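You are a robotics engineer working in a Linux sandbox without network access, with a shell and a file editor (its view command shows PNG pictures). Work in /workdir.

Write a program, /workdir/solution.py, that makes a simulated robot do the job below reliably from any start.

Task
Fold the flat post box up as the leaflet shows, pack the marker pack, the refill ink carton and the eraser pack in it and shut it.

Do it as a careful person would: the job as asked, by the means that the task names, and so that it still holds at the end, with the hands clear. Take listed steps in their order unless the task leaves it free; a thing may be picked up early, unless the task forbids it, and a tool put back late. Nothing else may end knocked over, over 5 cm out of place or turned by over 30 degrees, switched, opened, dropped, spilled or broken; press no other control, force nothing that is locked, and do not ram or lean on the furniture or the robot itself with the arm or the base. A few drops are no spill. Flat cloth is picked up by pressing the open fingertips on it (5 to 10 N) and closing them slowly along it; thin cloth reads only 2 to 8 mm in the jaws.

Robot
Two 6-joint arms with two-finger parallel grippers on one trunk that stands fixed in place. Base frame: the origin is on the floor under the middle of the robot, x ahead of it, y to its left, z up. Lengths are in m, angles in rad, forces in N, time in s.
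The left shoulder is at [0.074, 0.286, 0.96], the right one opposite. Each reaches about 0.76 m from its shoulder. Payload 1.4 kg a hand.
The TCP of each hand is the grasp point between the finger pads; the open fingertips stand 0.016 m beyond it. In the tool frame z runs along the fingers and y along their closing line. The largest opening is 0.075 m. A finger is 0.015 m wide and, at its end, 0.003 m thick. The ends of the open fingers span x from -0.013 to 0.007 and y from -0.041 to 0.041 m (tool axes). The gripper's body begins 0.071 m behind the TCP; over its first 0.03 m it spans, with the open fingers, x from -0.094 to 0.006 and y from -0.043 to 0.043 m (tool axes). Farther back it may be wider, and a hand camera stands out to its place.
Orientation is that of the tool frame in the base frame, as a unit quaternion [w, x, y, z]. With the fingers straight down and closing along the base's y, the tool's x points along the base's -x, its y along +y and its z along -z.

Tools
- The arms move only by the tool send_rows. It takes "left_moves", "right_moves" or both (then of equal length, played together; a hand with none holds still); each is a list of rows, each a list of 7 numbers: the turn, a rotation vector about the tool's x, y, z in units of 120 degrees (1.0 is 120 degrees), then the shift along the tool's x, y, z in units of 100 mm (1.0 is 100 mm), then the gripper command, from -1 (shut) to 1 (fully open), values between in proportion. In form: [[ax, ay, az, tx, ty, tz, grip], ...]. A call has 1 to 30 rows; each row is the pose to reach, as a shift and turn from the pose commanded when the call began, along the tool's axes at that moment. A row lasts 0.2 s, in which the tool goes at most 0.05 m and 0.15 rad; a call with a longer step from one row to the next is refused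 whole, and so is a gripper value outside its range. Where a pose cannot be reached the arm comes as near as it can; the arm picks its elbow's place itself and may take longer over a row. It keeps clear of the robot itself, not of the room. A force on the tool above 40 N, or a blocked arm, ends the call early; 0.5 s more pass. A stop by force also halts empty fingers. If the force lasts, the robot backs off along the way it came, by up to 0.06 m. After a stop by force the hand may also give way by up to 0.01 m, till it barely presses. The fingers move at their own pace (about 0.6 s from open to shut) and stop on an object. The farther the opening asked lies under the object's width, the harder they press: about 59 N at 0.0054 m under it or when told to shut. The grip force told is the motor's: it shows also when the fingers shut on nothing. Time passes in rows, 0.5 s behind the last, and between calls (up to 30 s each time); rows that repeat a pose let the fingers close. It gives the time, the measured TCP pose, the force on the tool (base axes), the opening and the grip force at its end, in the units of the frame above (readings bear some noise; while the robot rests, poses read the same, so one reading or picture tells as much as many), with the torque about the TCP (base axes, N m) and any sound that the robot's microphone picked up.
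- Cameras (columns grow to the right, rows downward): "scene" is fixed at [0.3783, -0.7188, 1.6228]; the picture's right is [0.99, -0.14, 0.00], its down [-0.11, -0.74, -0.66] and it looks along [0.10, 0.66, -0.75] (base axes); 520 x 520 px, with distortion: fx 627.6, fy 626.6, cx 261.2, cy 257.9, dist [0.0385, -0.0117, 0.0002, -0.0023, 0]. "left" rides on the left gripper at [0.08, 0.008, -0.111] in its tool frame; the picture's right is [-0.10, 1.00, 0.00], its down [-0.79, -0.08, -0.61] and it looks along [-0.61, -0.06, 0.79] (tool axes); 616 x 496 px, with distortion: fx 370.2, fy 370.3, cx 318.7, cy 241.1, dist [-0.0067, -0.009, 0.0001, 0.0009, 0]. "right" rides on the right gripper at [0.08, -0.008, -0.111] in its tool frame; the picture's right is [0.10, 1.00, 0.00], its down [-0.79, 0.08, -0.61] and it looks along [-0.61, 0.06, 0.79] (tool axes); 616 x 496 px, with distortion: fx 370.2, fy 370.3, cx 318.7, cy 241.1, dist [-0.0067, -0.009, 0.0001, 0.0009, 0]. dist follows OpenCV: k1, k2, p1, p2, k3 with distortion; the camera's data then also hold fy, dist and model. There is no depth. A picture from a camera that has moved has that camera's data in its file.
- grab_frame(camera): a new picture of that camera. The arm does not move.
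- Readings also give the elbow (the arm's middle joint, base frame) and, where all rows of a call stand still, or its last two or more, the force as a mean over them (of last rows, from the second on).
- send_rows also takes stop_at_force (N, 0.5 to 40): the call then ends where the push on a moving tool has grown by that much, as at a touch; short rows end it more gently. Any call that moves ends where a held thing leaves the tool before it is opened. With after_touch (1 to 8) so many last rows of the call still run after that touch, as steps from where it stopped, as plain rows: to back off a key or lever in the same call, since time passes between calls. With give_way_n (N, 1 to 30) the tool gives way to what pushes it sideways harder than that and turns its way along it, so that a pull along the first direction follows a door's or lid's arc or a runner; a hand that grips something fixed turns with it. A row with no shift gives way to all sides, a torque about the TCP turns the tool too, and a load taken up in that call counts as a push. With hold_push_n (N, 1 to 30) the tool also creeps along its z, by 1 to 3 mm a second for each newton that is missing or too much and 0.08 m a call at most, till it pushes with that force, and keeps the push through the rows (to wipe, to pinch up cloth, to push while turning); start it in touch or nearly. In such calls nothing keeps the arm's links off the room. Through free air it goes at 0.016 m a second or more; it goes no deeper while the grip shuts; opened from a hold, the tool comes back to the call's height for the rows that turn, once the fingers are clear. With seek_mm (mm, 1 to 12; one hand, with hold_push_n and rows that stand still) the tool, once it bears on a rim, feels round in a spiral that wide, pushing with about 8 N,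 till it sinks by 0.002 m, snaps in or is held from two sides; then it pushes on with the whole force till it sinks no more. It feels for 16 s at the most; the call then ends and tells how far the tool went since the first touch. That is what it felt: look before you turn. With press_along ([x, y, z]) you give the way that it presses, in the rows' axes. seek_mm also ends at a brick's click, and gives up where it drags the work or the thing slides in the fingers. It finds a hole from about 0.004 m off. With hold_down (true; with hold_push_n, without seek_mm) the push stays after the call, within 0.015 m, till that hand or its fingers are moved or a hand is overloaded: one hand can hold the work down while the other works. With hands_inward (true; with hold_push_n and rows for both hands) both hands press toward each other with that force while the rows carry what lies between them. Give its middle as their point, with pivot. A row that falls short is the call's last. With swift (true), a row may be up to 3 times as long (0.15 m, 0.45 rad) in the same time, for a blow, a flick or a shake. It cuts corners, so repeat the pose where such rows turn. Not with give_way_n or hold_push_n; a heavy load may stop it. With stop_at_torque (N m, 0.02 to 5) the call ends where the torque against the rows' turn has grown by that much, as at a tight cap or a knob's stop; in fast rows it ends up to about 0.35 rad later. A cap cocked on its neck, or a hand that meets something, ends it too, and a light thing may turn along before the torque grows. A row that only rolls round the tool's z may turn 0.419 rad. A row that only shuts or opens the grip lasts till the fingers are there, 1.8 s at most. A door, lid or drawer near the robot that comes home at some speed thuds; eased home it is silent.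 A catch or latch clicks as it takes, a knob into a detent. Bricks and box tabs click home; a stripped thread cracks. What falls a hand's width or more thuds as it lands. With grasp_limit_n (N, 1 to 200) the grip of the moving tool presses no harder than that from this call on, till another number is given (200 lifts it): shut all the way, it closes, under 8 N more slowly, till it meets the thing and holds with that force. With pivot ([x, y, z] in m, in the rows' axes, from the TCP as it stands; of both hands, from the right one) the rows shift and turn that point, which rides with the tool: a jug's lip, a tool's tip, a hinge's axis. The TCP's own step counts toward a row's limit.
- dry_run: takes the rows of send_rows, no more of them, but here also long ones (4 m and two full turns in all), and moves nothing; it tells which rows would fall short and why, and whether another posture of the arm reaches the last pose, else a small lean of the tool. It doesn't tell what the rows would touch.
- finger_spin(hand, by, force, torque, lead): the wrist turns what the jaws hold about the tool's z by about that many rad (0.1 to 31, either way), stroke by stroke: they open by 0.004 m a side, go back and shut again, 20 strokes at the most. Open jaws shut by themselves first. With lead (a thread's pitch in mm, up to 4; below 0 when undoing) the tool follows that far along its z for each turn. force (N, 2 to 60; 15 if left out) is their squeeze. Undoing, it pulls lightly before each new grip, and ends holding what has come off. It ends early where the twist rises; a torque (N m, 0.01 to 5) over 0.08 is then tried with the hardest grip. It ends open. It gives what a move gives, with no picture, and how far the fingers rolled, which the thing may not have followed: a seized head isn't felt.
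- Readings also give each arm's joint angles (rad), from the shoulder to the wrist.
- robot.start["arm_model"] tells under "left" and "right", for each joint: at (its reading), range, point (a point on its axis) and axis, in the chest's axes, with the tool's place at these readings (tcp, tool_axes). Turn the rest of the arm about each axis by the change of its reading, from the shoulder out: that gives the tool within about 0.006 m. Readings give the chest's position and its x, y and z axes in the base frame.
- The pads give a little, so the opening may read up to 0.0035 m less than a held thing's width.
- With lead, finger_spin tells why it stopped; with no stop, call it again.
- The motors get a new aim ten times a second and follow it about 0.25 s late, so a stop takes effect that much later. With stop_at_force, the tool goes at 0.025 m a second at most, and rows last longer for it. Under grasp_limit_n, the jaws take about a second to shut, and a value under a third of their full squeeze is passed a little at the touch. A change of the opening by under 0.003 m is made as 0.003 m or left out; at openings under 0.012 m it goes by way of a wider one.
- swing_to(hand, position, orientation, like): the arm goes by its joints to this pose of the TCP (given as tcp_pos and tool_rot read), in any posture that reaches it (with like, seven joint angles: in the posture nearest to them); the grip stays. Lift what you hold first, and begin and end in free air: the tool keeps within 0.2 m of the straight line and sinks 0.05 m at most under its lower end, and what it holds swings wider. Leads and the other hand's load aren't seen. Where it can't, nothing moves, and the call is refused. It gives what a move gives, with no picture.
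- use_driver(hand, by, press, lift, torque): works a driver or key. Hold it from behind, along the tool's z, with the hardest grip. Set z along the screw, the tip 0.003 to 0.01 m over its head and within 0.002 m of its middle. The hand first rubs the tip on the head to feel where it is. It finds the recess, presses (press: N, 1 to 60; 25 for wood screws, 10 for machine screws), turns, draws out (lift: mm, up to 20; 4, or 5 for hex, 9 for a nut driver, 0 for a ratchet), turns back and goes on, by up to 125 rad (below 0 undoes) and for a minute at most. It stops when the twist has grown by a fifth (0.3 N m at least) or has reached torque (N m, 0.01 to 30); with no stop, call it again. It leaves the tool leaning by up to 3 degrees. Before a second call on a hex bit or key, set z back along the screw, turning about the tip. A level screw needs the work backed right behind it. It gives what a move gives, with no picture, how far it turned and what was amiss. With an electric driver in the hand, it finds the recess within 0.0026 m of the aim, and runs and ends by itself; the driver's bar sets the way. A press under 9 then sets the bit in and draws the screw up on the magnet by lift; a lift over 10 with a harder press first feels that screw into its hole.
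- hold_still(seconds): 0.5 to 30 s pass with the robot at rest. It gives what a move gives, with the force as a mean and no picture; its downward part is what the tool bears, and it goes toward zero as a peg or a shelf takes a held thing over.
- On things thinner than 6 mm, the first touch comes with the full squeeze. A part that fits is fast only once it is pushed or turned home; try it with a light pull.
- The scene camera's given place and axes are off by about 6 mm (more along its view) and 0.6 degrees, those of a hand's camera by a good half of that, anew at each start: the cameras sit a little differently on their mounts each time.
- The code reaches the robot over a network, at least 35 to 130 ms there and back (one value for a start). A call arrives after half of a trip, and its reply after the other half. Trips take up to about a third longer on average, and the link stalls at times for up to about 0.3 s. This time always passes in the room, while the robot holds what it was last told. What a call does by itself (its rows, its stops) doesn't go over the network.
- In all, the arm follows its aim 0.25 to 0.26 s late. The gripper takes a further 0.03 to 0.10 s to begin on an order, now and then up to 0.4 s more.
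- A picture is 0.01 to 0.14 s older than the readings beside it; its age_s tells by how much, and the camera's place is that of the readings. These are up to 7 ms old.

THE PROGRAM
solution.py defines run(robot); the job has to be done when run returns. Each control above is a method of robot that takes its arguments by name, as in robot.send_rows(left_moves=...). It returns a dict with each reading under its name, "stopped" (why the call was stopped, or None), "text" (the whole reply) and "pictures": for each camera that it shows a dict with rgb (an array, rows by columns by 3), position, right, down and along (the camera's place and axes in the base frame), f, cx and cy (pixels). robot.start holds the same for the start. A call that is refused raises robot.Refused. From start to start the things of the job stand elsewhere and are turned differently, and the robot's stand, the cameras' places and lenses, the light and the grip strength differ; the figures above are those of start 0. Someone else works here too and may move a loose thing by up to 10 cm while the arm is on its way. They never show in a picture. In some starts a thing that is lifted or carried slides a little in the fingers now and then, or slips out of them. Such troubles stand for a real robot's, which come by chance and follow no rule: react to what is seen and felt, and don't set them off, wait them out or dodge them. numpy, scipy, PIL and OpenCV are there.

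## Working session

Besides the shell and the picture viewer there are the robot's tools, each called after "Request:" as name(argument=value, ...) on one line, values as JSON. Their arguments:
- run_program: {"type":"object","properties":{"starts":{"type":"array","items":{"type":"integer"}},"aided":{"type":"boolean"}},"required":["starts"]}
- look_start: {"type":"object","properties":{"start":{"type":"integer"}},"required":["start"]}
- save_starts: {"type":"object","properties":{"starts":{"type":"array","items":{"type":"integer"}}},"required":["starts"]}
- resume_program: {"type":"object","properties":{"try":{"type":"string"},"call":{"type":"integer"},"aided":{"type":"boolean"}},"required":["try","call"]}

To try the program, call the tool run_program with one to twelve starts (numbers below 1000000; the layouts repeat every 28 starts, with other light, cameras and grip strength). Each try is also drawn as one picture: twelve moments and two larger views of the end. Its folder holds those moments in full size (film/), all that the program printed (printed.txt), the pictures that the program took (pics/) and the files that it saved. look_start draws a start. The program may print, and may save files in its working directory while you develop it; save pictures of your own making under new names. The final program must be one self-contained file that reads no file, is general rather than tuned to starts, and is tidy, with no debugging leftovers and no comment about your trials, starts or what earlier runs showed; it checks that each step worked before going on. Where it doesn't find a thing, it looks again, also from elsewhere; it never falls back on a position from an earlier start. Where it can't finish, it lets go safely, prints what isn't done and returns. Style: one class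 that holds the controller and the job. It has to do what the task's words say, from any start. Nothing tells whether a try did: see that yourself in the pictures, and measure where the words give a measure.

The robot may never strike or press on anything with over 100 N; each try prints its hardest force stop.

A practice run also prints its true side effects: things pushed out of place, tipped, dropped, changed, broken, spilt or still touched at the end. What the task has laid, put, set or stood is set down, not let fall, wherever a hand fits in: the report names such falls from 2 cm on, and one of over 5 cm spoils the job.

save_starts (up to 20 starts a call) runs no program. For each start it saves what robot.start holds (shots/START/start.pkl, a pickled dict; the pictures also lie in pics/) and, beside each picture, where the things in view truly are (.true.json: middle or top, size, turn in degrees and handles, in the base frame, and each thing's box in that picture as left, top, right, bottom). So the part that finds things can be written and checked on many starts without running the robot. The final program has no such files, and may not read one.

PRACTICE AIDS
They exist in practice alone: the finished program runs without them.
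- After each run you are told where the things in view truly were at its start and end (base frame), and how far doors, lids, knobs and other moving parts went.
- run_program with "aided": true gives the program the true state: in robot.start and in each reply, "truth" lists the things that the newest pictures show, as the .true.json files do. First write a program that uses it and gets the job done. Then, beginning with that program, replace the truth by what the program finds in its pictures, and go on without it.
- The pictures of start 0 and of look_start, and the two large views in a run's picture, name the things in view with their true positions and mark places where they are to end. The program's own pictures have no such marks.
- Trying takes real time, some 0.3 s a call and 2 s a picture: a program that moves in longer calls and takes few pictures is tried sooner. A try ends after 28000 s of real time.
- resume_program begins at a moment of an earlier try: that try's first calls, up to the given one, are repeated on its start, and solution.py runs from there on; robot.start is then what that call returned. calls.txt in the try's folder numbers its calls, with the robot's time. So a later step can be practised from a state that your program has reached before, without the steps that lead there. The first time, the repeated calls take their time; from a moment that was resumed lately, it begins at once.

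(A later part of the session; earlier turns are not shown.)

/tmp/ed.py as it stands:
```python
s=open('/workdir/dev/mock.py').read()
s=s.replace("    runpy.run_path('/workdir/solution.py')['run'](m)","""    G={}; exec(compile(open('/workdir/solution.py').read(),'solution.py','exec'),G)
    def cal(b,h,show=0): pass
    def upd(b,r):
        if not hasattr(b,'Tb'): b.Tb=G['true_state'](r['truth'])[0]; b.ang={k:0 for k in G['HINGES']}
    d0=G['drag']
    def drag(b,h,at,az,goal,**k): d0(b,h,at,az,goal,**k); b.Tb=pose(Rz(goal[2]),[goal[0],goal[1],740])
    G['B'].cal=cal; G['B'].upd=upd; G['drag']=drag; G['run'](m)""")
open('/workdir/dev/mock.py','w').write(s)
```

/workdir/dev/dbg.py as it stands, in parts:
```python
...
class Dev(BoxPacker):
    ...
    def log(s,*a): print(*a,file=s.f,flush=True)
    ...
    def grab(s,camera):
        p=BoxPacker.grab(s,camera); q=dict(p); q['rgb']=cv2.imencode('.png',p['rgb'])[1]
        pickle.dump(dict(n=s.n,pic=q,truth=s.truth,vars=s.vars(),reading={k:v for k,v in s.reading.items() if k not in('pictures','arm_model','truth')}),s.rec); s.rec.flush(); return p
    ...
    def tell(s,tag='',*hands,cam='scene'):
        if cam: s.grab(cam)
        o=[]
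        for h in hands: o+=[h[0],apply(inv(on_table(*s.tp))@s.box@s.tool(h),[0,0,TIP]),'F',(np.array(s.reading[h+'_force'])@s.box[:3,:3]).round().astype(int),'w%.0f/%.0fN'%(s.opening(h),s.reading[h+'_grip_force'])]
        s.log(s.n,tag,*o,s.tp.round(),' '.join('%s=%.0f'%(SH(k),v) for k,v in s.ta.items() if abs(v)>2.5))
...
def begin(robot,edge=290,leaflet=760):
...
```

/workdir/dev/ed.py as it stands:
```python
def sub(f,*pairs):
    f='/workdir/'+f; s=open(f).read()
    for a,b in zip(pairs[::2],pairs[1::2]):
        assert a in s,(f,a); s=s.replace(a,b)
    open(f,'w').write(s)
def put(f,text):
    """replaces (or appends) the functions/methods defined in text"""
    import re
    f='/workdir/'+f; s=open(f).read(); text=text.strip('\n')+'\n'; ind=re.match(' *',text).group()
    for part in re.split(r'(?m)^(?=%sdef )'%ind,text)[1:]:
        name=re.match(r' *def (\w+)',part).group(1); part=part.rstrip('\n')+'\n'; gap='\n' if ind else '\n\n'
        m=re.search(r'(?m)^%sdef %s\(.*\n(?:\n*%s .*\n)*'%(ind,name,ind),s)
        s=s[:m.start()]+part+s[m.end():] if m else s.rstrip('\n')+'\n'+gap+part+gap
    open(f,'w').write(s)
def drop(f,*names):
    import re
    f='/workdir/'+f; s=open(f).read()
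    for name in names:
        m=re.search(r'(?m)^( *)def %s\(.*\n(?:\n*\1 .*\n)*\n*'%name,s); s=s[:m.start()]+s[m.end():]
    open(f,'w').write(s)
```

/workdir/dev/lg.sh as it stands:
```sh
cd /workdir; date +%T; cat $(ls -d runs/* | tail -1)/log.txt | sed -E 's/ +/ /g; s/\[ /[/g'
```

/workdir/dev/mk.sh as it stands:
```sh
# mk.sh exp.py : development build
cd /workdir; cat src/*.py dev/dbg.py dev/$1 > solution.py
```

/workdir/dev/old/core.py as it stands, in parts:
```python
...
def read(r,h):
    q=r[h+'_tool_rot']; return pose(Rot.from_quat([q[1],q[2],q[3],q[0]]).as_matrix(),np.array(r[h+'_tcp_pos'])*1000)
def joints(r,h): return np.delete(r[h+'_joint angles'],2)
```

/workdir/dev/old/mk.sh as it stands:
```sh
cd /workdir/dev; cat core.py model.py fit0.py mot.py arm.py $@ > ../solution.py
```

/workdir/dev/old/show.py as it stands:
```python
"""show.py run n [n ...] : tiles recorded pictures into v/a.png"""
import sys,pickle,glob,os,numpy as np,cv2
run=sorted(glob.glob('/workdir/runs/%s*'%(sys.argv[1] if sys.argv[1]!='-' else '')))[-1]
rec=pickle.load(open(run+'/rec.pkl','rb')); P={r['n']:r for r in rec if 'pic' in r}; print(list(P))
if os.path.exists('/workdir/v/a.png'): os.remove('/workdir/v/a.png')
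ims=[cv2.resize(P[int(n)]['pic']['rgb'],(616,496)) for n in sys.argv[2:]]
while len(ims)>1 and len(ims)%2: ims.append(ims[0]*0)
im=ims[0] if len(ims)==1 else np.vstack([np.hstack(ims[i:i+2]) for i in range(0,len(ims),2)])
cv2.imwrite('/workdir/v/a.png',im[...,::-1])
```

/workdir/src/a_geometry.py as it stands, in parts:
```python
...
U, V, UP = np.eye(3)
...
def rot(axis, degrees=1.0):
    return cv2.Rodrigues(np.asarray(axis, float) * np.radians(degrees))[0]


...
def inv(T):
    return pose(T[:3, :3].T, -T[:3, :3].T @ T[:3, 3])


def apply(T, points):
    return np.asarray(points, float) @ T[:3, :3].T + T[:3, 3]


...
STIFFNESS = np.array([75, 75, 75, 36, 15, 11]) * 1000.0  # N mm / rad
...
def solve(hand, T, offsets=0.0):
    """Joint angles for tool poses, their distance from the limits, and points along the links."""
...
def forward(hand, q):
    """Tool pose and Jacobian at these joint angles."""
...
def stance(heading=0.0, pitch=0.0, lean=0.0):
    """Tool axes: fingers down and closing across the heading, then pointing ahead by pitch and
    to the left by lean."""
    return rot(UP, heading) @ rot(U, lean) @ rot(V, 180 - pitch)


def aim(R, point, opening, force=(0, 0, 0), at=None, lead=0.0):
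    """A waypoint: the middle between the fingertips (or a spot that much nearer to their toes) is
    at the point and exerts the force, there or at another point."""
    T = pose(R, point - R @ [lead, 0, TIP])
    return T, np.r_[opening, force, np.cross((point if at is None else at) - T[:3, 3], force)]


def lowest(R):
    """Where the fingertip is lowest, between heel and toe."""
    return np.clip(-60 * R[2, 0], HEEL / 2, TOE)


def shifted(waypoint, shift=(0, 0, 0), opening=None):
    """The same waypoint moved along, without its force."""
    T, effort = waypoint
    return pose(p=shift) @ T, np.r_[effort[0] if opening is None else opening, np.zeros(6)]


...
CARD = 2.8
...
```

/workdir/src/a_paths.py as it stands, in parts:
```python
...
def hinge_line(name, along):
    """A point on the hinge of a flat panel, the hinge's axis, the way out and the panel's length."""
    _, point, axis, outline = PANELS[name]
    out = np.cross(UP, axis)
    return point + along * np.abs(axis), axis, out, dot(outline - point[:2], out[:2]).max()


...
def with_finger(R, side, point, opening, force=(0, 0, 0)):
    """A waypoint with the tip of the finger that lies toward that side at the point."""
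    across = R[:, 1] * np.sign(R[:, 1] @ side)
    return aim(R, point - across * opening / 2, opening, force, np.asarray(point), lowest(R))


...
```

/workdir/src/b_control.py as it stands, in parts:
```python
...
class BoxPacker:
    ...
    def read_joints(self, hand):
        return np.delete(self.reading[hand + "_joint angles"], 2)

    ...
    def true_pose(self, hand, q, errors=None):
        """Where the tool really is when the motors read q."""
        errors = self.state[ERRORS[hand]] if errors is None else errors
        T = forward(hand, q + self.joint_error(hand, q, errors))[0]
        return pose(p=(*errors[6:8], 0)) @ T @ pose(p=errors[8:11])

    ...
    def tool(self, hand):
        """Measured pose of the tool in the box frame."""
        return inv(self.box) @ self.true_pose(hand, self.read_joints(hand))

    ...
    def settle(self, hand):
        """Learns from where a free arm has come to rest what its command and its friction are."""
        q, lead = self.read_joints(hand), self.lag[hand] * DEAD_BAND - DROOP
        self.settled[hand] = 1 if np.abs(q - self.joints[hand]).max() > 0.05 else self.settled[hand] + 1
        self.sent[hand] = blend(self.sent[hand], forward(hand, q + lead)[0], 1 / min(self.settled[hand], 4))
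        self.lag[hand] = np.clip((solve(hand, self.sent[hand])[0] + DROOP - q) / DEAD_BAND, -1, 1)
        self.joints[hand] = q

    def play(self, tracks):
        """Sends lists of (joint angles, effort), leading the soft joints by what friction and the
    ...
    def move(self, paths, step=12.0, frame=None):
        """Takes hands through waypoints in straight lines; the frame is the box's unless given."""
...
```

```bash
cd /workdir && cat dev/y.py dev/mock.py dev/show.py dev/lib.py; cat runs/024_start0/log.txt | head -20; ls runs; cat runs/028_start0/log.txt | sed -E 's/ +/ /g' | head -50
```

```text
def run(robot):
    b=begin(robot); h='left'
    hinge,axis,out,L=hinge_line('left side',0)
    for lean,push in ((22,10),(22,16),(22,21),(10,10),(10,16),(10,21),(0,10),(0,16),(0,22)):
        R=rot(axis,-lean)@stance(0)
        def W(angle,short,push=0,lift=0,height=0):
            Q=rot(axis,angle); return with_finger(R,out,hinge+35*U+Q@(out*(L-short)-UP*1.4)+UP*height,26 if lean else 0,Q@(UP*lift-out*push))
        b.move({h:[W(0,-8,height=25)]}); b.settle(h); o=[]
        for path in ([W(0,-4,height=3),W(0,-4,0,-7)],[W(0,1,push,-7)],[W(0,1,push,-1)],[W(8,1,push,2)],[W(14,1,push,3.5)]):
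            b.move({h:path}); b.grab('scene'); T=b.tool(h); t=apply(T,[0,b.opening(h)/2,16]); F=np.array(b.reading[h+'_force'])@b.box[:3,:3]
            o.append('(%.1f,%.1f) %d° F%d,%d a=%.0f|'%(t[1]-139.8,t[2],np.degrees(np.arcsin(-T[1,2])),F[1],F[2],b.ta['left side']))
        b.log(lean,push,*o,b.tp)
        b.move({h:[W(8,1,4),W(8,-8),W(0,-8,height=25)]})
"""mock.py start | mock.py run call : kinematic stand-in; catches crashes, long rows and reach problems offline"""
import sys,os,json,pickle,glob
exec(compile(open('/workdir/solution.py').read(),'solution.py','exec'))
class Mock:
    class Refused(Exception): pass
    def __init__(s,n):
        s.start=pickle.load(open(f'/workdir/shots/{n%28}/start.pkl','rb')); s.start['truth']=json.load(open(f'/workdir/shots/{n%28}/pics/000_scene.true.json'))['things']
        s.T={h:forward(h,np.delete(s.start[h+'_joint angles'],2))[0] for h in SIDE}; s.g={h:.075 for h in SIDE}; s.n=0; s.rows=0
    def state(s):
        r={k:v for k,v in s.start.items() if k not in('arm_model','truth','pictures')}; s.n+=1; r['stopped']=None
        for h in SIDE: r[h+'_gripper_width']=s.g[h]; r[h+'_joint angles']=list(np.insert(solve(h,s.T[h])[0],2,0))
        return r
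    def send_rows(s,**k):
        for h in SIDE:
            T0=s.T[h]; bad=None
            for row in k.get(h+'_moves',[]):
                T=T0@pose(rot(row[:3],120),np.array(row[3:6])*100); D=inv(s.T[h])@T
                if np.linalg.norm(D[:3,3])>50 or np.linalg.norm(turn_of(D))>8.59: raise s.Refused('long row')
                if solve(h,T)[1]<0.01: bad=solve(h,T)[0].round(2).tolist()
                s.T[h]=T; s.g[h]=(row[6]+1)*.0375
            if bad: print('call',s.n+1,h,'at limit',bad)
        s.rows+=max(len(k.get(h+'_moves',[])) for h in SIDE)
        g=gap(*[arm_balls(h,s.T[h],s.g[h]*1000)[1] for h in SIDE])
        if g<15: print('call',s.n+1,'arms gap',round(g))
        return s.state()
    def hold_still(s,seconds): return s.state()
def mock_look(b,camera):
    b.doubt[:17]=0; b.doubt[:,:17]=0
    for h in HINGES:
        if b.angle(h)==25: b.expect(h,35,0)
    return True
Dev.look=mock_look; Dev.tell=lambda *a,**k:None; Dev.mark=lambda s:None; Dev.calibrate=lambda *a:None
if __name__=='__main__':
    os.makedirs('/tmp/mock',exist_ok=True); os.chdir('/tmp/mock')
    if len(sys.argv)>2:
        f=glob.glob('/workdir/runs/%s*/state.pkl'%sys.argv[1])[0]; m=Mock(int(f.split('start')[1].split('/')[0])); S=[x for x in loadall(f) if x['vars']['n']<=int(sys.argv[2])][-1]
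        m.T={h:forward(h,S['q'][h])[0] for h in SIDE}; m.start=dict(m.state(),time=S['time']); m.n=S['vars']['n']
    else: m=Mock(int(sys.argv[1]))
    run(m); print(open('log.txt').read()[-1500:],'mock ok',m.n,'calls',m.rows/5,'s')
"""show.py run n [n ...] : tiles recorded pictures (n+ : with overlay before the fit) into v/a.png"""
exec(open('/workdir/dev/lib.py').read())
def recs(run):
    run=sorted(glob.glob('/workdir/runs/%s*'%(run if run!='-' else '')))[-1]; return {r['n']:r for r in loadall(run+'/rec.pkl')}
def revive(r):
    b=BoxPacker.__new__(BoxPacker); b.__dict__.update(copy.deepcopy(r['vars'])); b.reading=r['reading']; return b,dict(r['pic'],rgb=cv2.imdecode(r['pic']['rgb'],1))
if __name__=='__main__' and sys.argv[0].endswith('show.py'):
    P=recs(sys.argv[1]); ims=[]
    if len(sys.argv)<3: print(*['%d%s'%(n,r['pic']['camera'][0]) for n,r in P.items()])
    for a in sys.argv[2:]:
        b,p=revive(P[int(a.rstrip('+f'))])
        if a[-1]=='f': b.fit(p)
        ims.append(overlay(b,p) if a[-1] in '+f' else p['rgb'])
    if ims: tile(ims,2 if len(ims)<5 else 3,(616,496) if len(ims)<3 else (462,372))
"""offline helpers: loads src/*.py and dbg.py"""
import glob,pickle,sys,os,json,time
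for _f in sorted(glob.glob('/workdir/src/*.py')): pass
exec(''.join(open(f).read() for f in sorted(glob.glob('/workdir/src/*.py'))))
exec(open('/workdir/dev/dbg.py').read())
class Still:
    def __init__(s,n): s.start=pickle.load(open(f'/workdir/shots/{n%28}/start.pkl','rb'))
def overlay(b,p,scale=1):
    im=p['rgb'].copy(); C=b.camera_pose(p); m=b.unhidden(p,C); im[m==0]//=2; im=cv2.resize(im,None,fx=scale,fy=scale,interpolation=cv2.INTER_CUBIC)
    for x in project(p,C,visible_cuts(b.box@panel_poses(b.state[FOLDS]),C[:3,3])[0]):
        x=((x+.5)*scale-1).round().astype(int)
        if 0<=x[0]<im.shape[1]-1 and 0<=x[1]<im.shape[0]-1: im[x[1]:x[1]+2,x[0]:x[0]+2]=(255,0,255)
    return im
def tile(ims,n=2,size=(616,496)):
    ims=[cv2.resize(i,size,interpolation=cv2.INTER_AREA) for i in ims]; n=min(n,len(ims))
    while len(ims)%n: ims.append(ims[0]*0)
    cv2.imwrite('/workdir/v/a.png',np.vstack([np.hstack(ims[i:i+n]) for i in range(0,len(ims),n)])[...,::-1])
if os.path.exists('/workdir/v/a.png'): os.remove('/workdir/v/a.png')
def state(run,n=9999):
    x=[x for x in loadall(sorted(glob.glob('/workdir/runs/%s*/state.pkl'%run))[-1]) if x['vars']['n']<=n][-1]
    b=BoxPacker.__new__(BoxPacker); b.__dict__.update(x['vars']); b.log=print; return b
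2 look l 0.86  [ 4.5 -0.1  0.2] 
way left [ 0.  -0.4 -0.9] [-40.  -13.5] [ 0.2  0.4 -0.9]
9 look l 0.84  [ 3.3 -2.5  0. ] 
10 == left side
12 lever l [ 2.9 85.7 48.8] F [ 4 -1 -4] w26/0N [441.  29.  10.] 
14 bend l [-0.1 45.8 11.6] F [-3  3  2] w14/0N [441.  29.  10.] 
18 over l [ 1.1 46.1 18.5] F [-4  2 -1] w14/0N [441.  29.  10.] 
20 look l 0.72  [ 3.4 -3.2 -0.1] ls=93?(0) lfe=-10?(0) lbe=-10?(0)
003_start0
004_start0
005_start0
006_start0
007_start0
008_start0
009_start0
010_start0
011_start0
012_start0
013_start0
014_start0
015_start0
016_start0
017_start0
018_start0
019_start0
020_start0
020_start21
020_start4
021_start0
022_start0
023_start0
024_start0
025_start0
026_start0
027_start0
028_start0
resumed 024_start0 10
22 10 (3.7,2.8) 22° F3,10 a=0| (-2.6,3.9) 22° F9,7 a=-0| (-3.6,4.5) 22° F10,2 a=0| (-3.5,8.2) 21° F9,-5 a=5| (-28.9,23.9) 25° F0,-3 a=0| [440.7 28.6 9.8]
22 16 (6.4,2.7) 21° F0,11 a=0| (-4.7,4.4) 21° F14,8 a=-0| (-4.3,4.4) 20° F11,1 a=0| (-4.8,8.9) 20° F10,-5 a=4| (-5.6,13.5) 20° F11,-4 a=10| [441. 28.5 9.6]
22 21 (5.3,2.3) 21° F1,11 a=0| (-5.8,4.2) 21° F18,7 a=0| (-6.1,5.5) 21° F17,1 a=0| (-6.4,10.3) 21° F17,-3 a=6| (-81.2,38.0) 32° F-3,-3 a=0| [441.6 27.3 9. ]
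10 10 (4.4,2.4) 10° F0,10 a=0| (-4.7,3.2) 10° F10,7 a=0| (-5.0,3.9) 10° F9,1 a=1| (-5.6,9.4) 9° F4,-5 a=6| (-6.2,15.4) 9° F9,-3 a=14| [441.8 27.4 9.1]
10 16 (3.0,2.5) 10° F1,11 a=0| (-6.2,3.4) 9° F15,7 a=-0| (-6.5,4.1) 9° F13,0 a=0| (-7.0,9.9) 9° F10,-4 a=7| (-7.9,16.0) 9° F12,-3 a=14| [441.9 27.3 8.9]
10 21 (3.6,2.5) 10° F1,10 a=1| (-7.9,3.6) 9° F14,3 a=0| (-8.0,3.8) 9° F18,0 a=1| (-8.4,11.7) 9° F14,-3 a=9| (-10.4,19.6) 9° F18,0 a=21| [442. 27.3 8.9]
0 10 (3.6,1.7) 0° F3,9 a=7| (-2.2,2.6) 0° F11,7 a=7| (-2.1,2.8) 0° F10,2 a=7| (-3.8,10.9) 0° F4,-4 a=15| (-5.4,17.2) 0° F8,-3 a=23| [442. 27.3 8.9]
0 16 (3.4,1.9) 0° F0,10 a=7| (-4.1,2.5) 0° F18,6 a=7| (-3.8,4.1) 0° F14,1 a=8| (-7.0,16.4) 0° F9,-2 a=22| (-10.4,24.1) 0° F11,-1 a=33| [442.1 27.4 8.9]
 ## 108 ['stopped in row 4 (left hand): the force on the tool passed its limit at 40 N (the readings are from after the stop); the commanded pose is now the mea'] 
0 22 (3.2,3.4) 0° F0,0 a=13| (-78.4,5.8) 10° F7,2 a=13| (-79.7,10.0) 10° F0,-2 a=18| (-82.5,22.0) 11° F2,-2 a=25| (-83.4,24.9) 11° F5,-3 a=27| [449.2 -53.6 14.6]
```

View /workdir/start0/pics/000_scene.png

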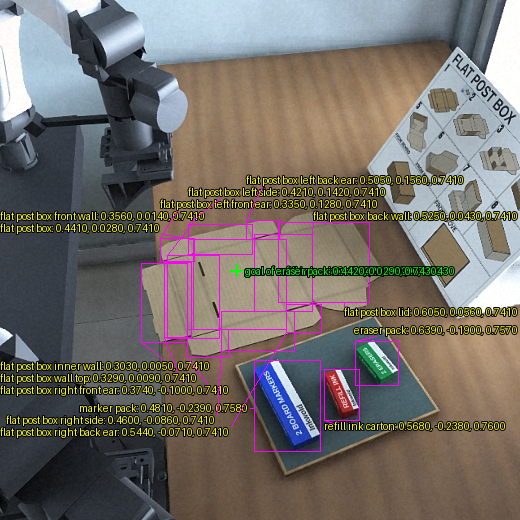

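```bash
cd /workdir && cp -r src bak/src2 && cat > /tmp/e.py <<'EOF'
exec(open('/workdir/dev/ed.py').read())
put('src/a_paths.py','''
def creasing(name, along, R, over, push=16.0):
    """The shut fingers prise a flat panel up by its edge, get behind it, and bend it so far over
    that it springs back to upright."""
    hinge, axis, out, length = hinge_line(name, along)
    R = rot(axis, -6) @ R

    def behind(angle, short, push=0.0, lift=0.0, height=0):
        Q = rot(axis, angle)
        point = hinge + Q @ (out * (length - short) - UP * CARD / 2) + UP * height + out * 2.7 * (angle < 130)
        return aim(R, point, 0, Q @ (UP * lift - out * push), lead=lowest(R))

    return {"land": [behind(0, -6, height=3), behind(0, -6, 0, -6)],
            "push": [behind(0, 1, push, -6)],
            "prise": [behind(0, 1, push, -1), behind(8, 1, push, 2), behind(16, 1, push, 4), behind(26, 1, push * 0.8, 5)],
            "bend": [behind(40, 3, 6, 4)] + [behind(angle, 9, 0, 3.5) for angle in (60, 85, 110, 132, 148, over)],
            "release": [behind(angle, 9, 0, lift) for angle, lift in ((135, 2), (110, 1), (80, 0))] + [behind(80, 9, height=45)]}
''')
EOF
python3 /tmp/e.py; cat > dev/y.py <<'EOF'
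def run(robot):
    b=begin(robot); h='left'; o='right'
    S=creasing('left side',0,stance(0),160)
    hold=(inv(b.box)@b.true_pose(o,b.joints[o]),)
    def both(path):
        return b.move({h:path,o:[(hold[0],np.r_[0,-0.6*e[1:3],-22,0,0,0]) for _,e in path]},step=8)
    b.move({h:[shifted(S['land'][0],25*UP)]}); b.settle(h)
    for k in S:
        for p in ([[w] for w in S[k]] if k=='bend' else [S[k]]): both(p); b.tell(k,h,o)
        if k=='bend':
            T,e=S[k][-1]
            for f in (8,14,20,26):
                both([(T,np.r_[0,0,0,-f,0,0,0])]); b.tell('f%d'%f,h)
    b.tell('end',h,cam='left')
EOF
sh dev/mk.sh y.py; python3 dev/mock.py 024 10
```

```text
resumed 024_start0 10
 mock ok 26 calls 12.8 s
```

Request:
resume_program(try="024_start0", call=10, aided=true)

```text
start 0: the program ran to its end; ended at 44 s after 32 calls; force stops 0; side effects: post box is still touched; picture: runs/029_start0/film.png
truly, at the start (base frame, m): flat post box middle [0.441, 0.028, 0.741], turned -80.0 degrees; marker pack middle [0.481, -0.239, 0.758], turned 106.0 degrees; flat post box inside top [0.442, 0.029, 0.743], turned -80.0 degrees; refill ink carton middle [0.568, -0.238, 0.76], turned 99.0 degrees; eraser pack middle [0.639, -0.19, 0.757], turned 111.0 degrees; flat post box inner wall middle [0.303, 0.005, 0.741], turned to -0.0 degrees (shut 90.0, open 0.0); flat post box wall top middle [0.329, 0.009, 0.741], turned to -0.0 degrees (shut 90.0, open 0.0); flat post box front wall middle [0.356, 0.014, 0.741], turned to -0.0 degrees (shut 90.0, open 0.0); flat post box left front ear middle [0.335, 0.128, 0.741], turned to -0.0 degrees (shut 90.0, open 0.0); flat post box right front ear middle [0.374, -0.1, 0.741], turned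 to -0.0 degrees (shut 90.0, open 0.0); flat post box left side middle [0.421, 0.142, 0.741], turned to 0.0 degrees (shut 90.0, open 0.0); flat post box right side middle [0.46, -0.086, 0.741], turned to 0.0 degrees (shut 90.0, open 0.0); flat post box back wall middle [0.525, 0.043, 0.741], turned to -0.0 degrees (shut 90.0, open 0.0); flat post box left back ear middle [0.505, 0.156, 0.741], turned to 0.0 degrees (shut 90.0, open 0.0); flat post box right back ear middle [0.544, -0.071, 0.741], turned to 0.0 degrees (shut 90.0, open 0.0); flat post box lid middle [0.605, 0.056, 0.741], turned to -0.0 degrees (shut 90.0, open 0.0)
truly, at the end (base frame, m): flat post box middle [0.441, 0.031, 0.741], turned -80.0 degrees; marker pack middle [0.481, -0.239, 0.758], turned 106.0 degrees; flat post box inside top [0.443, 0.032, 0.743], turned -80.0 degrees; refill ink carton middle [0.568, -0.238, 0.76], turned 99.0 degrees; eraser pack middle [0.639, -0.19, 0.757], turned 111.0 degrees; flat post box front wall middle [0.356, 0.017, 0.742], turned to 0.0 degrees (shut 90.0, open 0.0); flat post box wall top middle [0.329, 0.012, 0.742], turned to -0.0 degrees (shut 90.0, open 0.0); flat post box left side middle [0.421, 0.145, 0.742], turned to 0.0 degrees (shut 90.0, open 0.0); flat post box inner wall middle [0.303, 0.008, 0.742], turned to -0.0 degrees (shut 90.0, open 0.0); flat post box right side middle [0.46, -0.083, 0.742], turned to 0.0 degrees (shut 90.0, open 0.0); flat post box right front ear middle [0.374, -0.097, 0.742], turned to 0.0 degrees (shut 90.0, open 0.0); flat post box back wall middle [0.526, 0.046, 0.741], turned to 0.0 degrees (shut 90.0, open 0.0); flat post box left front ear middle [0.335, 0.131, 0.742], turned to 0.0 degrees (shut 90.0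, open 0.0); flat post box left back ear middle [0.505, 0.16, 0.742], turned to 0.0 degrees (shut 90.0, open 0.0); flat post box right back ear middle [0.544, -0.068, 0.742], turned to 0.0 degrees (shut 90.0, open 0.0); flat post box left lid wing middle [0.59, 0.163, 0.742], turned to 0.0 degrees (shut 90.0, open 0.0)
truly, parts that move: flat post box inner wall turns from 90 (shut) to 0 (open) degrees: -0 at the start, -0 to -0 on the way, -0 at the end; flat post box wall top turns from 90 (shut) to 0 (open) degrees: -0 at the start, -0 to -0 on the way, -0 at the end; flat post box front wall turns from 90 (shut) to 0 (open) degrees: -0 at the start, -0 to -0 on the way, 0 at the end; flat post box left front ear turns from 90 (shut) to 0 (open) degrees: -0 at the start, -0 to -0 on the way, 0 at the end; flat post box right front ear turns from 90 (shut) to 0 (open) degrees: -0 at the start, -0 to -0 on the way, 0 at the end; flat post box left side turns from 90 (shut) to 0 (open) degrees: 0 at the start, 0 to 0 on the way, 0 at the end; flat post box right side turns from 90 (shut) to 0 (open) degrees: 0 at the start, 0 to 0 on the way, 0 at the end; flat post box back wall turns from 90 (shut) to 0 (open) degrees: -0 at the start, -0 to -0 on the way, 0 at the end
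```

```bash
sh /workdir/dev/lg.sh
```

```text
12:21:11
resumed 024_start0 10
13 land l [-0. 146.8 1.1] F [-4 3 10] w0/42N r [-44. -12.6 1.7] F [-2 -4 26] w0/42N [441. 29. 10.] 
15 push l [-1.1 135.1 2.4] F [-1 15 6] w0/41N r [-44.4 -10.4 2.8] F [-1 -12 25] w0/42N [441. 29. 10.] 
17 prise l [-7.3 82.9 36.9] F [2 -2 -3] w0/41N r [-43.3 -10.9 3.2] F [0 -10 25] w0/42N [441. 31. 10.] 
19 bend l [-2.5 92.1 39.3] F [1 -1 -2] w0/42N r [-43.2 -11.8 2.6] F [-3 -8 26] w0/42N [441. 31. 10.] 
21 bend l [3.5 94.1 44.2] F [-8 5 1] w0/41N r [-43.9 -12.7 1.5] F [-4 -6 26] w0/42N [441. 31. 10.] 
23 bend l [0.7 78. 46.5] F [-5 4 1] w0/41N r [-43.5 -12.6 2.3] F [-5 -6 25] w0/42N [441. 31. 10.] 
25 bend l [-1.5 63.9 40.6] F [-7 5 2] w0/42N r [-44. -12.8 1.5] F [-3 -5 26] w0/42N [441. 31. 10.] 
27 bend l [-5.1 54.8 28.2] F [-5 4 2] w0/42N r [-43.8 -13.1 1.7] F [-4 -5 26] w0/42N [441. 31. 10.] 
29 bend l [-2.4 49.6 17.7] F [-4 4 1] w0/41N r [-44.5 -13.4 1.1] F [-1 -5 26] w0/42N [441. 31. 10.] 
31 bend l [-0.5 47.9 10.1] F [-2 1 2] w0/41N r [-44.7 -13.8 1. ] F [-3 -4 25] w0/43N [441. 31. 10.] 
33 f8 l [-0.7 49.7 6.1] F [-8 5 6] w0/42N [441. 31. 10.] 
35 f14 l [-0.9 51.1 5.2] F [2 -1 10] w0/42N [441. 31. 10.] 
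37 f20 l [-1.2 50.7 5.1] F [-2 2 18] w0/41N [441. 31. 10.] 
39 f26 l [-1.8 51.6 4.1] F [-1 1 23] w0/41N [441. 31. 10.] 
41 release l [1.5 97.8 83.3] F [0 -1 -3] w0/42N r [-43.5 -13.1 1.3] F [-4 -5 26] w0/42N [441. 31. 10.] 
42 end l [1.5 97.8 83.3] F [0 -1 -3] w0/42N [441. 31. 10.] 
```

```bash
cd /workdir && cat > dev/y.py <<'EOF'
def run(robot):
    b=begin(robot); h='left'; o='right'
    hinge,axis,out,L=hinge_line('left side',0)
    hold=inv(b.box)@b.true_pose(o,b.joints[o])
    def both(path): return b.move({h:path,o:[(hold,np.r_[0,-0.4*e[1:3],-22,0,0,0]) for _,e in path]},step=8)
    for pitch,lean,op in ((0,7,45),(0,12,30),(0,18,30),(25,7,45),(25,12,30),(25,20,30),(-10,8,40),(0,0,0),(25,5,0)):
      t=[]
      for push,down in ((10,3),(16,3),(16,7)):
        R=rot(axis,-lean)@stance(0,pitch)
        def W(angle,short,push=0,lift=0,height=0):
            Q=rot(axis,angle); return with_finger(R,out,hinge+Q@(out*(L-short)-UP*1.4)+UP*height,op,Q@(UP*lift-out*push))
        both([W(0,-8,height=25)]); b.settle(h)
        both([W(0,-6,height=3),W(0,-6,0,-down)]); z=apply(b.tool(h),[lowest(R),op/2,16])[2]
        both([W(0,1,push,-down)]); p=apply(b.tool(h),[lowest(R),op/2,16])
        both([W(0,1,push,-1),W(7,1,push,2),W(13,1,push,3)]); b.grab('scene')
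        t.append('z%.1f (%.1f,%.1f) a=%.0f |'%(z,p[1]-139.8,p[2],b.ta['left side']))
        both([W(8,1,4),W(8,-8),W(0,-8,height=25)])
      b.log(pitch,lean,op,*t,b.tp)
EOF
sh dev/mk.sh y.py; python3 dev/mock.py 024 10 2>&1 | tail -3
```

```text
  File "solution.py", line 634, in grab
  File "solution.py", line 1021, in f
AttributeError: 'Mock' object has no attribute 'grab_frame'
```

Request:
resume_program(try="024_start0", call=10, aided=true)

```text
start 0: the program ran to its end; ended at 224 s after 162 calls; force stops 1, the hardest at 40 N; side effects: post box is still touched; picture: runs/030_start0/film.png
truly, at the start (base frame, m): flat post box middle [0.441, 0.028, 0.741], turned -80.0 degrees; marker pack middle [0.481, -0.239, 0.758], turned 106.0 degrees; flat post box inside top [0.442, 0.029, 0.743], turned -80.0 degrees; refill ink carton middle [0.568, -0.238, 0.76], turned 99.0 degrees; eraser pack middle [0.639, -0.19, 0.757], turned 111.0 degrees; flat post box inner wall middle [0.303, 0.005, 0.741], turned to -0.0 degrees (shut 90.0, open 0.0); flat post box wall top middle [0.329, 0.009, 0.741], turned to -0.0 degrees (shut 90.0, open 0.0); flat post box front wall middle [0.356, 0.014, 0.741], turned to -0.0 degrees (shut 90.0, open 0.0); flat post box left front ear middle [0.335, 0.128, 0.741], turned to -0.0 degrees (shut 90.0, open 0.0); flat post box right front ear middle [0.374, -0.1, 0.741], turned to -0.0 degrees (shut 90.0, open 0.0); flat post box left side middle [0.421, 0.142, 0.741], turned to 0.0 degrees (shut 90.0, open 0.0); flat post box right side middle [0.46, -0.086, 0.741], turned to 0.0 degrees (shut 90.0, open 0.0); flat post box back wall middle [0.525, 0.043, 0.741], turned to -0.0 degrees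 (shut 90.0, open 0.0); flat post box left back ear middle [0.505, 0.156, 0.741], turned to 0.0 degrees (shut 90.0, open 0.0); flat post box right back ear middle [0.544, -0.071, 0.741], turned to 0.0 degrees (shut 90.0, open 0.0); flat post box lid middle [0.605, 0.056, 0.741], turned to -0.0 degrees (shut 90.0, open 0.0)
truly, at the end (base frame, m): flat post box middle [0.442, 0.03, 0.741], turned -80.0 degrees; marker pack middle [0.481, -0.239, 0.758], turned 106.0 degrees; flat post box inside top [0.444, 0.03, 0.743], turned -80.0 degrees; refill ink carton middle [0.568, -0.238, 0.76], turned 99.0 degrees; eraser pack middle [0.639, -0.19, 0.757], turned 111.0 degrees; flat post box left side middle [0.424, 0.135, 0.76], turned to 50.8 degrees (shut 90.0, open 0.0); flat post box front wall middle [0.357, 0.015, 0.742], turned to 0.0 degrees (shut 90.0, open 0.0); flat post box wall top middle [0.33, 0.011, 0.742], turned to -0.0 degrees (shut 90.0, open 0.0); flat post box left front ear middle [0.338, 0.12, 0.76], turned to 0.0 degrees (shut 90.0, open 0.0); flat post box left back ear middle [0.508, 0.149, 0.76], turned to 0.0 degrees (shut 90.0, open 0.0); flat post box inner wall middle [0.304, 0.006, 0.742], turned to -0.0 degrees (shut 90.0, open 0.0); flat post box right side middle [0.461, -0.085, 0.742], turned to 0.0 degrees (shut 90.0, open 0.0); flat post box right front ear middle [0.375, -0.099, 0.742], turned to 0.0 degrees (shut 90.0, open 0.0); flat post box back wall middle [0.526, 0.044, 0.741], turned to 0.0 degrees (shut 90.0, open 0.0); flat post box right back ear middle [0.545, -0.07, 0.742], turned to 0.0 degrees (shut 90.0, open 0.0); flat post box left lid wing middle [0.591, 0.161, 0.741], turned to 0.0 degrees (shut 90.0, open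 0.0)
truly, parts that move: flat post box inner wall turns from 90 (shut) to 0 (open) degrees: -0 at the start, -0 to -0 on the way, -0 at the end; flat post box wall top turns from 90 (shut) to 0 (open) degrees: -0 at the start, -0 to -0 on the way, -0 at the end; flat post box front wall turns from 90 (shut) to 0 (open) degrees: -0 at the start, -0 to -0 on the way, 0 at the end; flat post box left front ear turns from 90 (shut) to 0 (open) degrees: -0 at the start, -0 to -0 on the way, 0 at the end; flat post box right front ear turns from 90 (shut) to 0 (open) degrees: -0 at the start, -0 to -0 on the way, 0 at the end; flat post box left side turns from 90 (shut) to 0 (open) degrees: 0 at the start, 0 to 95.8 on the way, 50.8 at the end; flat post box right side turns from 90 (shut) to 0 (open) degrees: 0 at the start, 0 to 0 on the way, 0 at the end; flat post box back wall turns from 90 (shut) to 0 (open) degrees: -0 at the start, -0 to -0 on the way, 0 at the end
```

```bash
sh /workdir/dev/lg.sh
```

```text
12:26:00
resumed 024_start0 10
0 7 45 z1.9 (-3.9,3.3) a=11 | z2.2 (-4.7,3.4) a=14 | z2.4 (-4.3,3.3) a=14 | [440.8 28.8 9.8]
0 12 30 z2.1 (-2.5,3.3) a=10 | z2.2 (-4.7,3.9) a=12 | z2.1 (-4.2,2.7) a=12 | [441. 28.9 9.6]
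0 18 30 z2.6 (-2.4,3.0) a=10 | z2.6 (-3.9,4.4) a=12 | z1.7 (-4.1,4.0) a=10 | [441. 29.4 9.6]
25 7 45 z0.5 (-1.7,1.2) a=14 | z0.8 (-2.8,1.7) a=17 | z0.7 (-3.2,0.8) a=21 | [441.1 29.6 9.7]
25 12 30 z-0.1 (-3.4,2.1) a=19 | z0.7 (-4.2,1.7) a=22 | z0.2 (-4.3,1.1) a=24 | [441.4 29.9 9.8]
 ## 103 ['stopped in row 3 (left hand): the force on the tool passed its limit at 40 N (the readings are from after the stop); the commanded pose is now the mea'] 
25 20 30 z0.2 (-1.9,1.7) a=23 | z0.7 (-5.2,1.8) a=22 | z0.4 (-6.1,2.1) a=22 | [441.6 29.5 9.7]
-10 8 40 z3.3 (-3.5,4.3) a=22 | z3.2 (-4.4,4.7) a=26 | z3.0 (-5.0,4.7) a=28 | [441.7 29.5 9.7]
0 0 0 z2.1 (0.5,2.6) a=30 | z1.9 (-0.8,5.7) a=43 | z1.8 (-1.5,4.7) a=96 | [441.7 29.5 9.7]
25 5 0 z0.1 (-11.3,4.8) a=82 | z0.3 (-46.0,14.2) a=91 | z-0.2 (-45.1,8.1) a=91 | [442. 29.5 9.6]
```

```bash
cd /workdir && cat > /tmp/e.py <<'EOF'
exec(open('/workdir/dev/ed.py').read())
put('src/a_paths.py','''
def creasing(name, along, R, over, push=16.0):
    """A finger's pad prises a flat panel up by its edge, gets behind it, and bends it so far over
    that it springs back to upright."""
    hinge, axis, out, length = hinge_line(name, along)
    R = rot(axis, -7) @ R

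    def behind(angle, short=10, push=0.0, lift=0.0, height=0):
        Q = rot(axis, angle)
        point = hinge + Q @ (out * (length - short) - UP * CARD / 2) + UP * height
        return with_finger(R, out, point, 45 if angle < 70 else 26, Q @ (UP * lift - out * push))

    return {"land": [behind(0, -6, height=3), behind(0, -6, 0, -4)],
            "push": [behind(0, 1, push, -4)],
            "prise": [behind(0, 1, push, -1), behind(7, 1, push, 2), behind(14, 1, push, 3), behind(24, 1, push * 0.8, 4)],
            "bend": [behind(40, 3, 6, 3)] + [behind(angle, lift=3.5) for angle in (60, 85, 110, 132, 148, over)],
            "release": [behind(angle, lift=lift) for angle, lift in ((135, 2), (110, 1), (80, 0))] + [behind(80, height=45)]}
''')
put('src/b_control.py','''
    def insist(self, hand, times=2, most=22.0):
        """Presses on with an arm that is held back, by as much more as it lacks."""
        for _ in range(times):
            q, effort = self.joints[hand], self.effort[hand].copy()
            effort[1:] += np.linalg.solve(forward(hand, q)[1].T, STIFFNESS * (q - self.read_joints(hand)))
            effort[1:] /= max(1, np.linalg.norm(effort[1:4]) / most)
            if not self.play({hand: [(q, (effort + self.effort[hand]) / 2), (q, effort)]}):
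                return False
        return True
''')
sub('dev/mock.py','Dev.look=mock_look;','Dev.look=mock_look; Dev.grab=lambda *a:None;')
EOF
python3 /tmp/e.py; cat > dev/y.py <<'EOF'
def run(robot):
    b=begin(robot); h='left'; o='right'
    S=creasing('left side',0,stance(0,15),160)
    hold=(inv(b.box)@b.true_pose(o,b.joints[o]),)
    def both(path):
        return b.move({h:path,o:[(hold[0],np.r_[0,-0.4*e[1:3],-22,0,0,0]) for _,e in path]},step=8)
    b.move({h:[shifted(S['land'][0],25*UP)]}); b.settle(h)
    for k in S:
        for p in ([S[k][:3],S[k][3:5],S[k][5:]] if k=='bend' else [S[k]]): both(p); b.tell(k,h,cam=h)
        if k=='bend':
            for f in range(5):
                b.insist(h,1); b.tell('f%d'%f,h,cam=h); b.log(b.effort[h])
    b.tell('end',h)
EOF
sh dev/mk.sh y.py; python3 dev/mock.py 024 10|tail -2
```

```text
[ 26.    0.2   0.5   2.1 173.4 537.6 -18.4]
 mock ok 23 calls 11.6 s
```

Request:
resume_program(try="024_start0", call=10, aided=true)

```text
start 0: the program ran to its end; ended at 42 s after 26 calls; force stops 0; side effects: post box is still touched; picture: runs/031_start0/film.png
truly, at the start (base frame, m): flat post box middle [0.441, 0.028, 0.741], turned -80.0 degrees; marker pack middle [0.481, -0.239, 0.758], turned 106.0 degrees; flat post box inside top [0.442, 0.029, 0.743], turned -80.0 degrees; refill ink carton middle [0.568, -0.238, 0.76], turned 99.0 degrees; eraser pack middle [0.639, -0.19, 0.757], turned 111.0 degrees; flat post box inner wall middle [0.303, 0.005, 0.741], turned to -0.0 degrees (shut 90.0, open 0.0); flat post box wall top middle [0.329, 0.009, 0.741], turned to -0.0 degrees (shut 90.0, open 0.0); flat post box front wall middle [0.356, 0.014, 0.741], turned to -0.0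 degrees (shut 90.0, open 0.0); flat post box left front ear middle [0.335, 0.128, 0.741], turned to -0.0 degrees (shut 90.0, open 0.0); flat post box right front ear middle [0.374, -0.1, 0.741], turned to -0.0 degrees (shut 90.0, open 0.0); flat post box left side middle [0.421, 0.142, 0.741], turned to 0.0 degrees (shut 90.0, open 0.0); flat post box right side middle [0.46, -0.086, 0.741], turned to 0.0 degrees (shut 90.0, open 0.0); flat post box back wall middle [0.525, 0.043, 0.741], turned to -0.0 degrees (shut 90.0, open 0.0); flat post box left back ear middle [0.505, 0.156, 0.741], turned to 0.0 degrees (shut 90.0, open 0.0); flat post box right back ear middle [0.544, -0.071, 0.741], turned to 0.0 degrees (shut 90.0, open 0.0); flat post box lid middle [0.605, 0.056, 0.741], turned to -0.0 degrees (shut 90.0, open 0.0)
truly, at the end (base frame, m): flat post box middle [0.441, 0.029, 0.741], turned -80.0 degrees; marker pack middle [0.481, -0.239, 0.758], turned 106.0 degrees; flat post box inside top [0.442, 0.029, 0.743], turned -80.0 degrees; refill ink carton middle [0.568, -0.238, 0.76], turned 99.0 degrees; eraser pack middle [0.639, -0.19, 0.757], turned 111.0 degrees; flat post box front wall middle [0.356, 0.014, 0.741], turned to 0.0 degrees (shut 90.0, open 0.0); flat post box wall top middle [0.329, 0.01, 0.742], turned to -0.0 degrees (shut 90.0, open 0.0); flat post box left side middle [0.421, 0.143, 0.743], turned to 2.4 degrees (shut 90.0, open 0.0); flat post box inner wall middle [0.303, 0.005, 0.742], turned to -0.0 degrees (shut 90.0, open 0.0); flat post box right side middle [0.46, -0.085, 0.741], turned to 0.0 degrees (shut 90.0, open 0.0); flat post box right front ear middle [0.374, -0.1, 0.742], turned to 0.0 degrees (shut 90.0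, open 0.0); flat post box back wall middle [0.525, 0.043, 0.741], turned to 0.0 degrees (shut 90.0, open 0.0); flat post box left back ear middle [0.505, 0.157, 0.743], turned to 0.0 degrees (shut 90.0, open 0.0); flat post box left front ear middle [0.335, 0.128, 0.743], turned to 0.0 degrees (shut 90.0, open 0.0); flat post box right back ear middle [0.544, -0.071, 0.741], turned to 0.0 degrees (shut 90.0, open 0.0); flat post box left lid wing middle [0.59, 0.16, 0.742], turned to -0.0 degrees (shut 90.0, open 0.0)
truly, parts that move: flat post box inner wall turns from 90 (shut) to 0 (open) degrees: -0 at the start, -0 to -0 on the way, -0 at the end; flat post box wall top turns from 90 (shut) to 0 (open) degrees: -0 at the start, -0 to -0 on the way, -0 at the end; flat post box front wall turns from 90 (shut) to 0 (open) degrees: -0 at the start, -0 to -0 on the way, 0 at the end; flat post box left front ear turns from 90 (shut) to 0 (open) degrees: -0 at the start, -0 to -0 on the way, 0 at the end; flat post box right front ear turns from 90 (shut) to 0 (open) degrees: -0 at the start, -0 to -0 on the way, 0 at the end; flat post box left side turns from 90 (shut) to 0 (open) degrees: 0 at the start, 0 to 2.4 on the way, 2.4 at the end; flat post box right side turns from 90 (shut) to 0 (open) degrees: 0 at the start, 0 to 0 on the way, 0 at the end; flat post box back wall turns from 90 (shut) to 0 (open) degrees: -0 at the start, -0 to -0 on the way, 0 at the end
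```

```bash
sh /workdir/dev/lg.sh
```

```text
12:30:31
resumed 024_start0 10
13 land l [7.7 120.5 6. ] F [3 0 10] w45/0N [441. 29. 10.] 
15 push l [5.7 109.9 7.1] F [-2 14 2] w46/5N [441. 29. 10.] 
17 prise l [-3.8 63.6 36.7] F [0 1 -2] w45/0N [441. 29. 10.] 
19 bend l [8.2 64. 49.7] F [-3 4 0] w26/0N [441. 29. 10.] 
21 bend l [3.3 44.1 31.6] F [-3 3 2] w26/0N [441. 29. 10.] 
23 bend l [3.8 38.5 11.1] F [-5 5 2] w26/0N [441. 29. 10.] 
25 f0 l [7.8 40. 12.6] F [0 0 0] w26/0N [441. 29. 10.] 
[26. -1.5 0.9 0.2 -161.6 -385.5 11.7]
27 f1 l [8.8 39.3 14.7] F [6 -5 -4] w26/0N [441. 29. 10.] 
[26. -4. 3.1 3.3 -477.2 -751.4 -17.4]
29 f2 l [11.1 39.1 19. ] F [6 -5 -4] w26/0N [441. 29. 10.] 
[26. -8.9 6.6 5.2 -1259. -1933.2 5.7]
31 f3 l [10.6 39.4 20.6] F [4 -4 -2] w26/0N [441. 29. 10.] 
[26. -12. 8.5 5.5 -1704.3 -2666.1 25.1]
33 f4 l [10.3 39.8 20.3] F [3 -3 -1] w26/0N [441. 29. 10.] 
[26. -11.1 8. 5.2 -1589.7 -2353.1 -8.9]
35 release l [8.5 83.6 87.1] F [-2 1 -3] w26/0N [441. 29. 10.] 
36 end l [8.5 83.6 87.1] F [-2 1 -3] w26/0N [441. 29. 10.] 
```

```bash
cd /workdir && cat > dev/y.py <<'EOF'
def run(robot):
    b=begin(robot); h='left'; o='right'
    hinge,axis,out,L=hinge_line('left side',0)
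    hold=inv(b.box)@b.true_pose(o,b.joints[o])
    def both(path): return b.move({h:path,o:[(hold,np.r_[0,-0.4*e[1:3],-22,0,0,0]) for _,e in path]},step=12)
    for pitch in (0,15,25):
     for lean,op in ((3.5,72),(7,45),(14,30)):
      t=[]
      for push in (7,11,16):
       for mode in (0,1):
        R=rot(axis,-lean)@stance(0,pitch)
        def W(angle,short,push=0,lift=0,height=0):
            Q=rot(axis,angle); return with_finger(R,out,hinge+Q@(out*(L-short)-UP*1.4)+UP*height,op,Q@(UP*lift-out*push))
        both([W(0,10,height=18),W(0,10,0,-6,2),W(0,10,height=12),W(0,-8,height=12)]); b.settle(h)
        both([W(0,-6,height=3),W(0,-6,0,-4),W(0,-6,0,-4),W(0,-6,0,-4),W(0,1,push,-4)])
        both([W(0,1,push,-1),W(9,1,push,2)] if mode==0 else [W(0,1,push,-2),W(0,1,push,0)]+[W(a,1,push,a/4.5) for a in (0,1,2,3,5,7,9)]); b.grab(h)
        t.append('%2.0f'%b.ta['left side']+' |'*mode)
        both([W(8,1,3),W(8,-8),W(0,-8,height=20)])
      b.log(pitch,lean,op,*t,b.tp)
EOF
sh dev/mk.sh y.py; python3 dev/mock.py 024 10 2>&1 | tail -1
```

```text
 mock ok 226 calls 288.6 s
```

Request:
resume_program(try="024_start0", call=10, aided=true)

```text
start 0: the program ran to its end; ended at 449 s after 270 calls; force stops 7, the hardest at 40 N; side effects: post box is still touched; picture: runs/032_start0/film.png
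truly, at the start (base frame, m): flat post box middle [0.441, 0.028, 0.741], turned -80.0 degrees; marker pack middle [0.481, -0.239, 0.758], turned 106.0 degrees; flat post box inside top [0.442, 0.029, 0.743], turned -80.0 degrees; refill ink carton middle [0.568, -0.238, 0.76], turned 99.0 degrees; eraser pack middle [0.639, -0.19, 0.757], turned 111.0 degrees; flat post box inner wall middle [0.303, 0.005, 0.741], turned to -0.0 degrees (shut 90.0, open 0.0); flat post box wall top middle [0.329, 0.009, 0.741], turned to -0.0 degrees (shut 90.0, open 0.0); flat post box front wall middle [0.356, 0.014, 0.741], turned to -0.0 degrees (shut 90.0, open 0.0); flat post box left front ear middle [0.335, 0.128, 0.741], turned to -0.0 degrees (shut 90.0, open 0.0); flat post box right front ear middle [0.374, -0.1, 0.741], turned to -0.0 degrees (shut 90.0, open 0.0); flat post box left side middle [0.421, 0.142, 0.741], turned to 0.0 degrees (shut 90.0, open 0.0); flat post box right side middle [0.46, -0.086, 0.741], turned to 0.0 degrees (shut 90.0, open 0.0); flat post box back wall middle [0.525, 0.043, 0.741], turned to -0.0 degrees (shut 90.0, open 0.0); flat post box left back ear middle [0.505, 0.156, 0.741], turned to 0.0 degrees (shut 90.0, open 0.0); flat post box right back ear middle [0.544, -0.071, 0.741], turned to 0.0 degrees (shut 90.0, open 0.0); flat post box lid middle [0.605, 0.056, 0.741], turned to -0.0 degrees (shut 90.0, open 0.0)
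truly, at the end (base frame, m): flat post box middle [0.441, 0.029, 0.741], turned -80.0 degrees; marker pack middle [0.481, -0.239, 0.758], turned 106.0 degrees; flat post box inside top [0.443, 0.03, 0.743], turned -80.0 degrees; refill ink carton middle [0.568, -0.238, 0.76], turned 99.0 degrees; eraser pack middle [0.639, -0.19, 0.757], turned 111.0 degrees; flat post box left side middle [0.422, 0.143, 0.742], turned to 0.5 degrees (shut 90.0, open 0.0); flat post box front wall middle [0.357, 0.015, 0.742], turned to 0.0 degrees (shut 90.0, open 0.0); flat post box wall top middle [0.33, 0.01, 0.742], turned to -0.0 degrees (shut 90.0, open 0.0); flat post box left front ear middle [0.335, 0.128, 0.742], turned to 1.3 degrees (shut 90.0, open 0.0); flat post box left back ear middle [0.506, 0.157, 0.742], turned to 1.3 degrees (shut 90.0, open 0.0); flat post box right side middle [0.461, -0.085, 0.741], turned to 0.0 degrees (shut 90.0, open 0.0); flat post box inner wall middle [0.303, 0.006, 0.742], turned to -0.0 degrees (shut 90.0, open 0.0); flat post box back wall middle [0.526, 0.044, 0.741], turned to 0.0 degrees (shut 90.0, open 0.0); flat post box right front ear middle [0.375, -0.099, 0.742], turned to 0.0 degrees (shut 90.0, open 0.0); flat post box right back ear middle [0.545, -0.07, 0.742], turned to 0.0 degrees (shut 90.0, open 0.0); flat post box left lid wing middle [0.59, 0.161, 0.741], turned to 0.0 degrees (shut 90.0, open 0.0)
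truly, parts that move: flat post box inner wall turns from 90 (shut) to 0 (open) degrees: -0 at the start, -0 to -0 on the way, -0 at the end; flat post box wall top turns from 90 (shut) to 0 (open) degrees: -0 at the start, -0 to -0 on the way, -0 at the end; flat post box front wall turns from 90 (shut) to 0 (open) degrees: -0 at the start, -0 to 0.1 on the way, 0 at the end; flat post box left front ear turns from 90 (shut) to 0 (open) degrees: -0 at the start, -0 to 1.3 on the way, 1.3 at the end; flat post box right front ear turns from 90 (shut) to 0 (open) degrees: -0 at the start, -0 to -0 on the way, 0 at the end; flat post box left side turns from 90 (shut) to 0 (open) degrees: 0 at the start, 0 to 13.2 on the way, 0.5 at the end; flat post box right side turns from 90 (shut) to 0 (open) degrees: 0 at the start, 0 to 0 on the way, 0 at the end; flat post box back wall turns from 90 (shut) to 0 (open) degrees: -0 at the start, -0 to -0 on the way, 0 at the end
```

```bash
sh /workdir/dev/lg.sh
```

```text
12:39:55
resumed 024_start0 10
 ## 16 ['stopped in row 5 (left hand): the force on the tool passed its limit at 40 N (the readings are from after the stop); the commanded pose is now the mea'] 
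 ## 26 ['stopped in row 5 (left hand): the force on the tool passed its limit at 40 N (the readings are from after the stop); the commanded pose is now the mea'] 
0 3.5 72 7 -0 | 6 -0 | 9 12 | [440.8 29.6 9.8]
 ## 51 ['stopped in row 5 (left hand): the force on the tool passed its limit at 40 N (the readings are from after the stop); the commanded pose is now the mea'] 
0 7 45 7 7 | -0 8 | 10 11 | [440.8 29.8 9.8]
 ## 76 ['stopped in row 5 (left hand): the force on the tool passed its limit at 40 N (the readings are from after the stop); the commanded pose is now the mea'] 
 ## 91 ['stopped in row 5 (left hand): the force on the tool passed its limit at 40 N (the readings are from after the stop); the commanded pose is now the mea'] 
0 14 30 4 -0 | 5 7 | -0 7 | [440.8 29.8 9.8]
 ## 102 ['stopped in row 3 (left hand): the force on the tool passed its limit at 40 N (the readings are from after the stop); the commanded pose is now the mea'] 
15 3.5 72 7 9 | 10 10 | 12 13 | [440.7 29.6 9.8]
15 7 45 6 8 | 7 8 | 11 12 | [440.8 29.6 9.8]
15 14 30 7 7 | 7 8 | 9 9 | [440.8 29.4 9.7]
25 3.5 72 8 8 | 9 11 | 13 12 | [441. 29.5 9.8]
25 7 45 8 8 | 10 8 | 11 12 | [441.1 29.4 9.7]
 ## 261 ['stopped in row 5 (left hand): the force on the tool passed its limit at 40 N (the readings are from after the stop); the commanded pose is now the mea'] 
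25 14 30 6 7 | -0 8 | 8 9 | [441.1 29.3 9.7]
```

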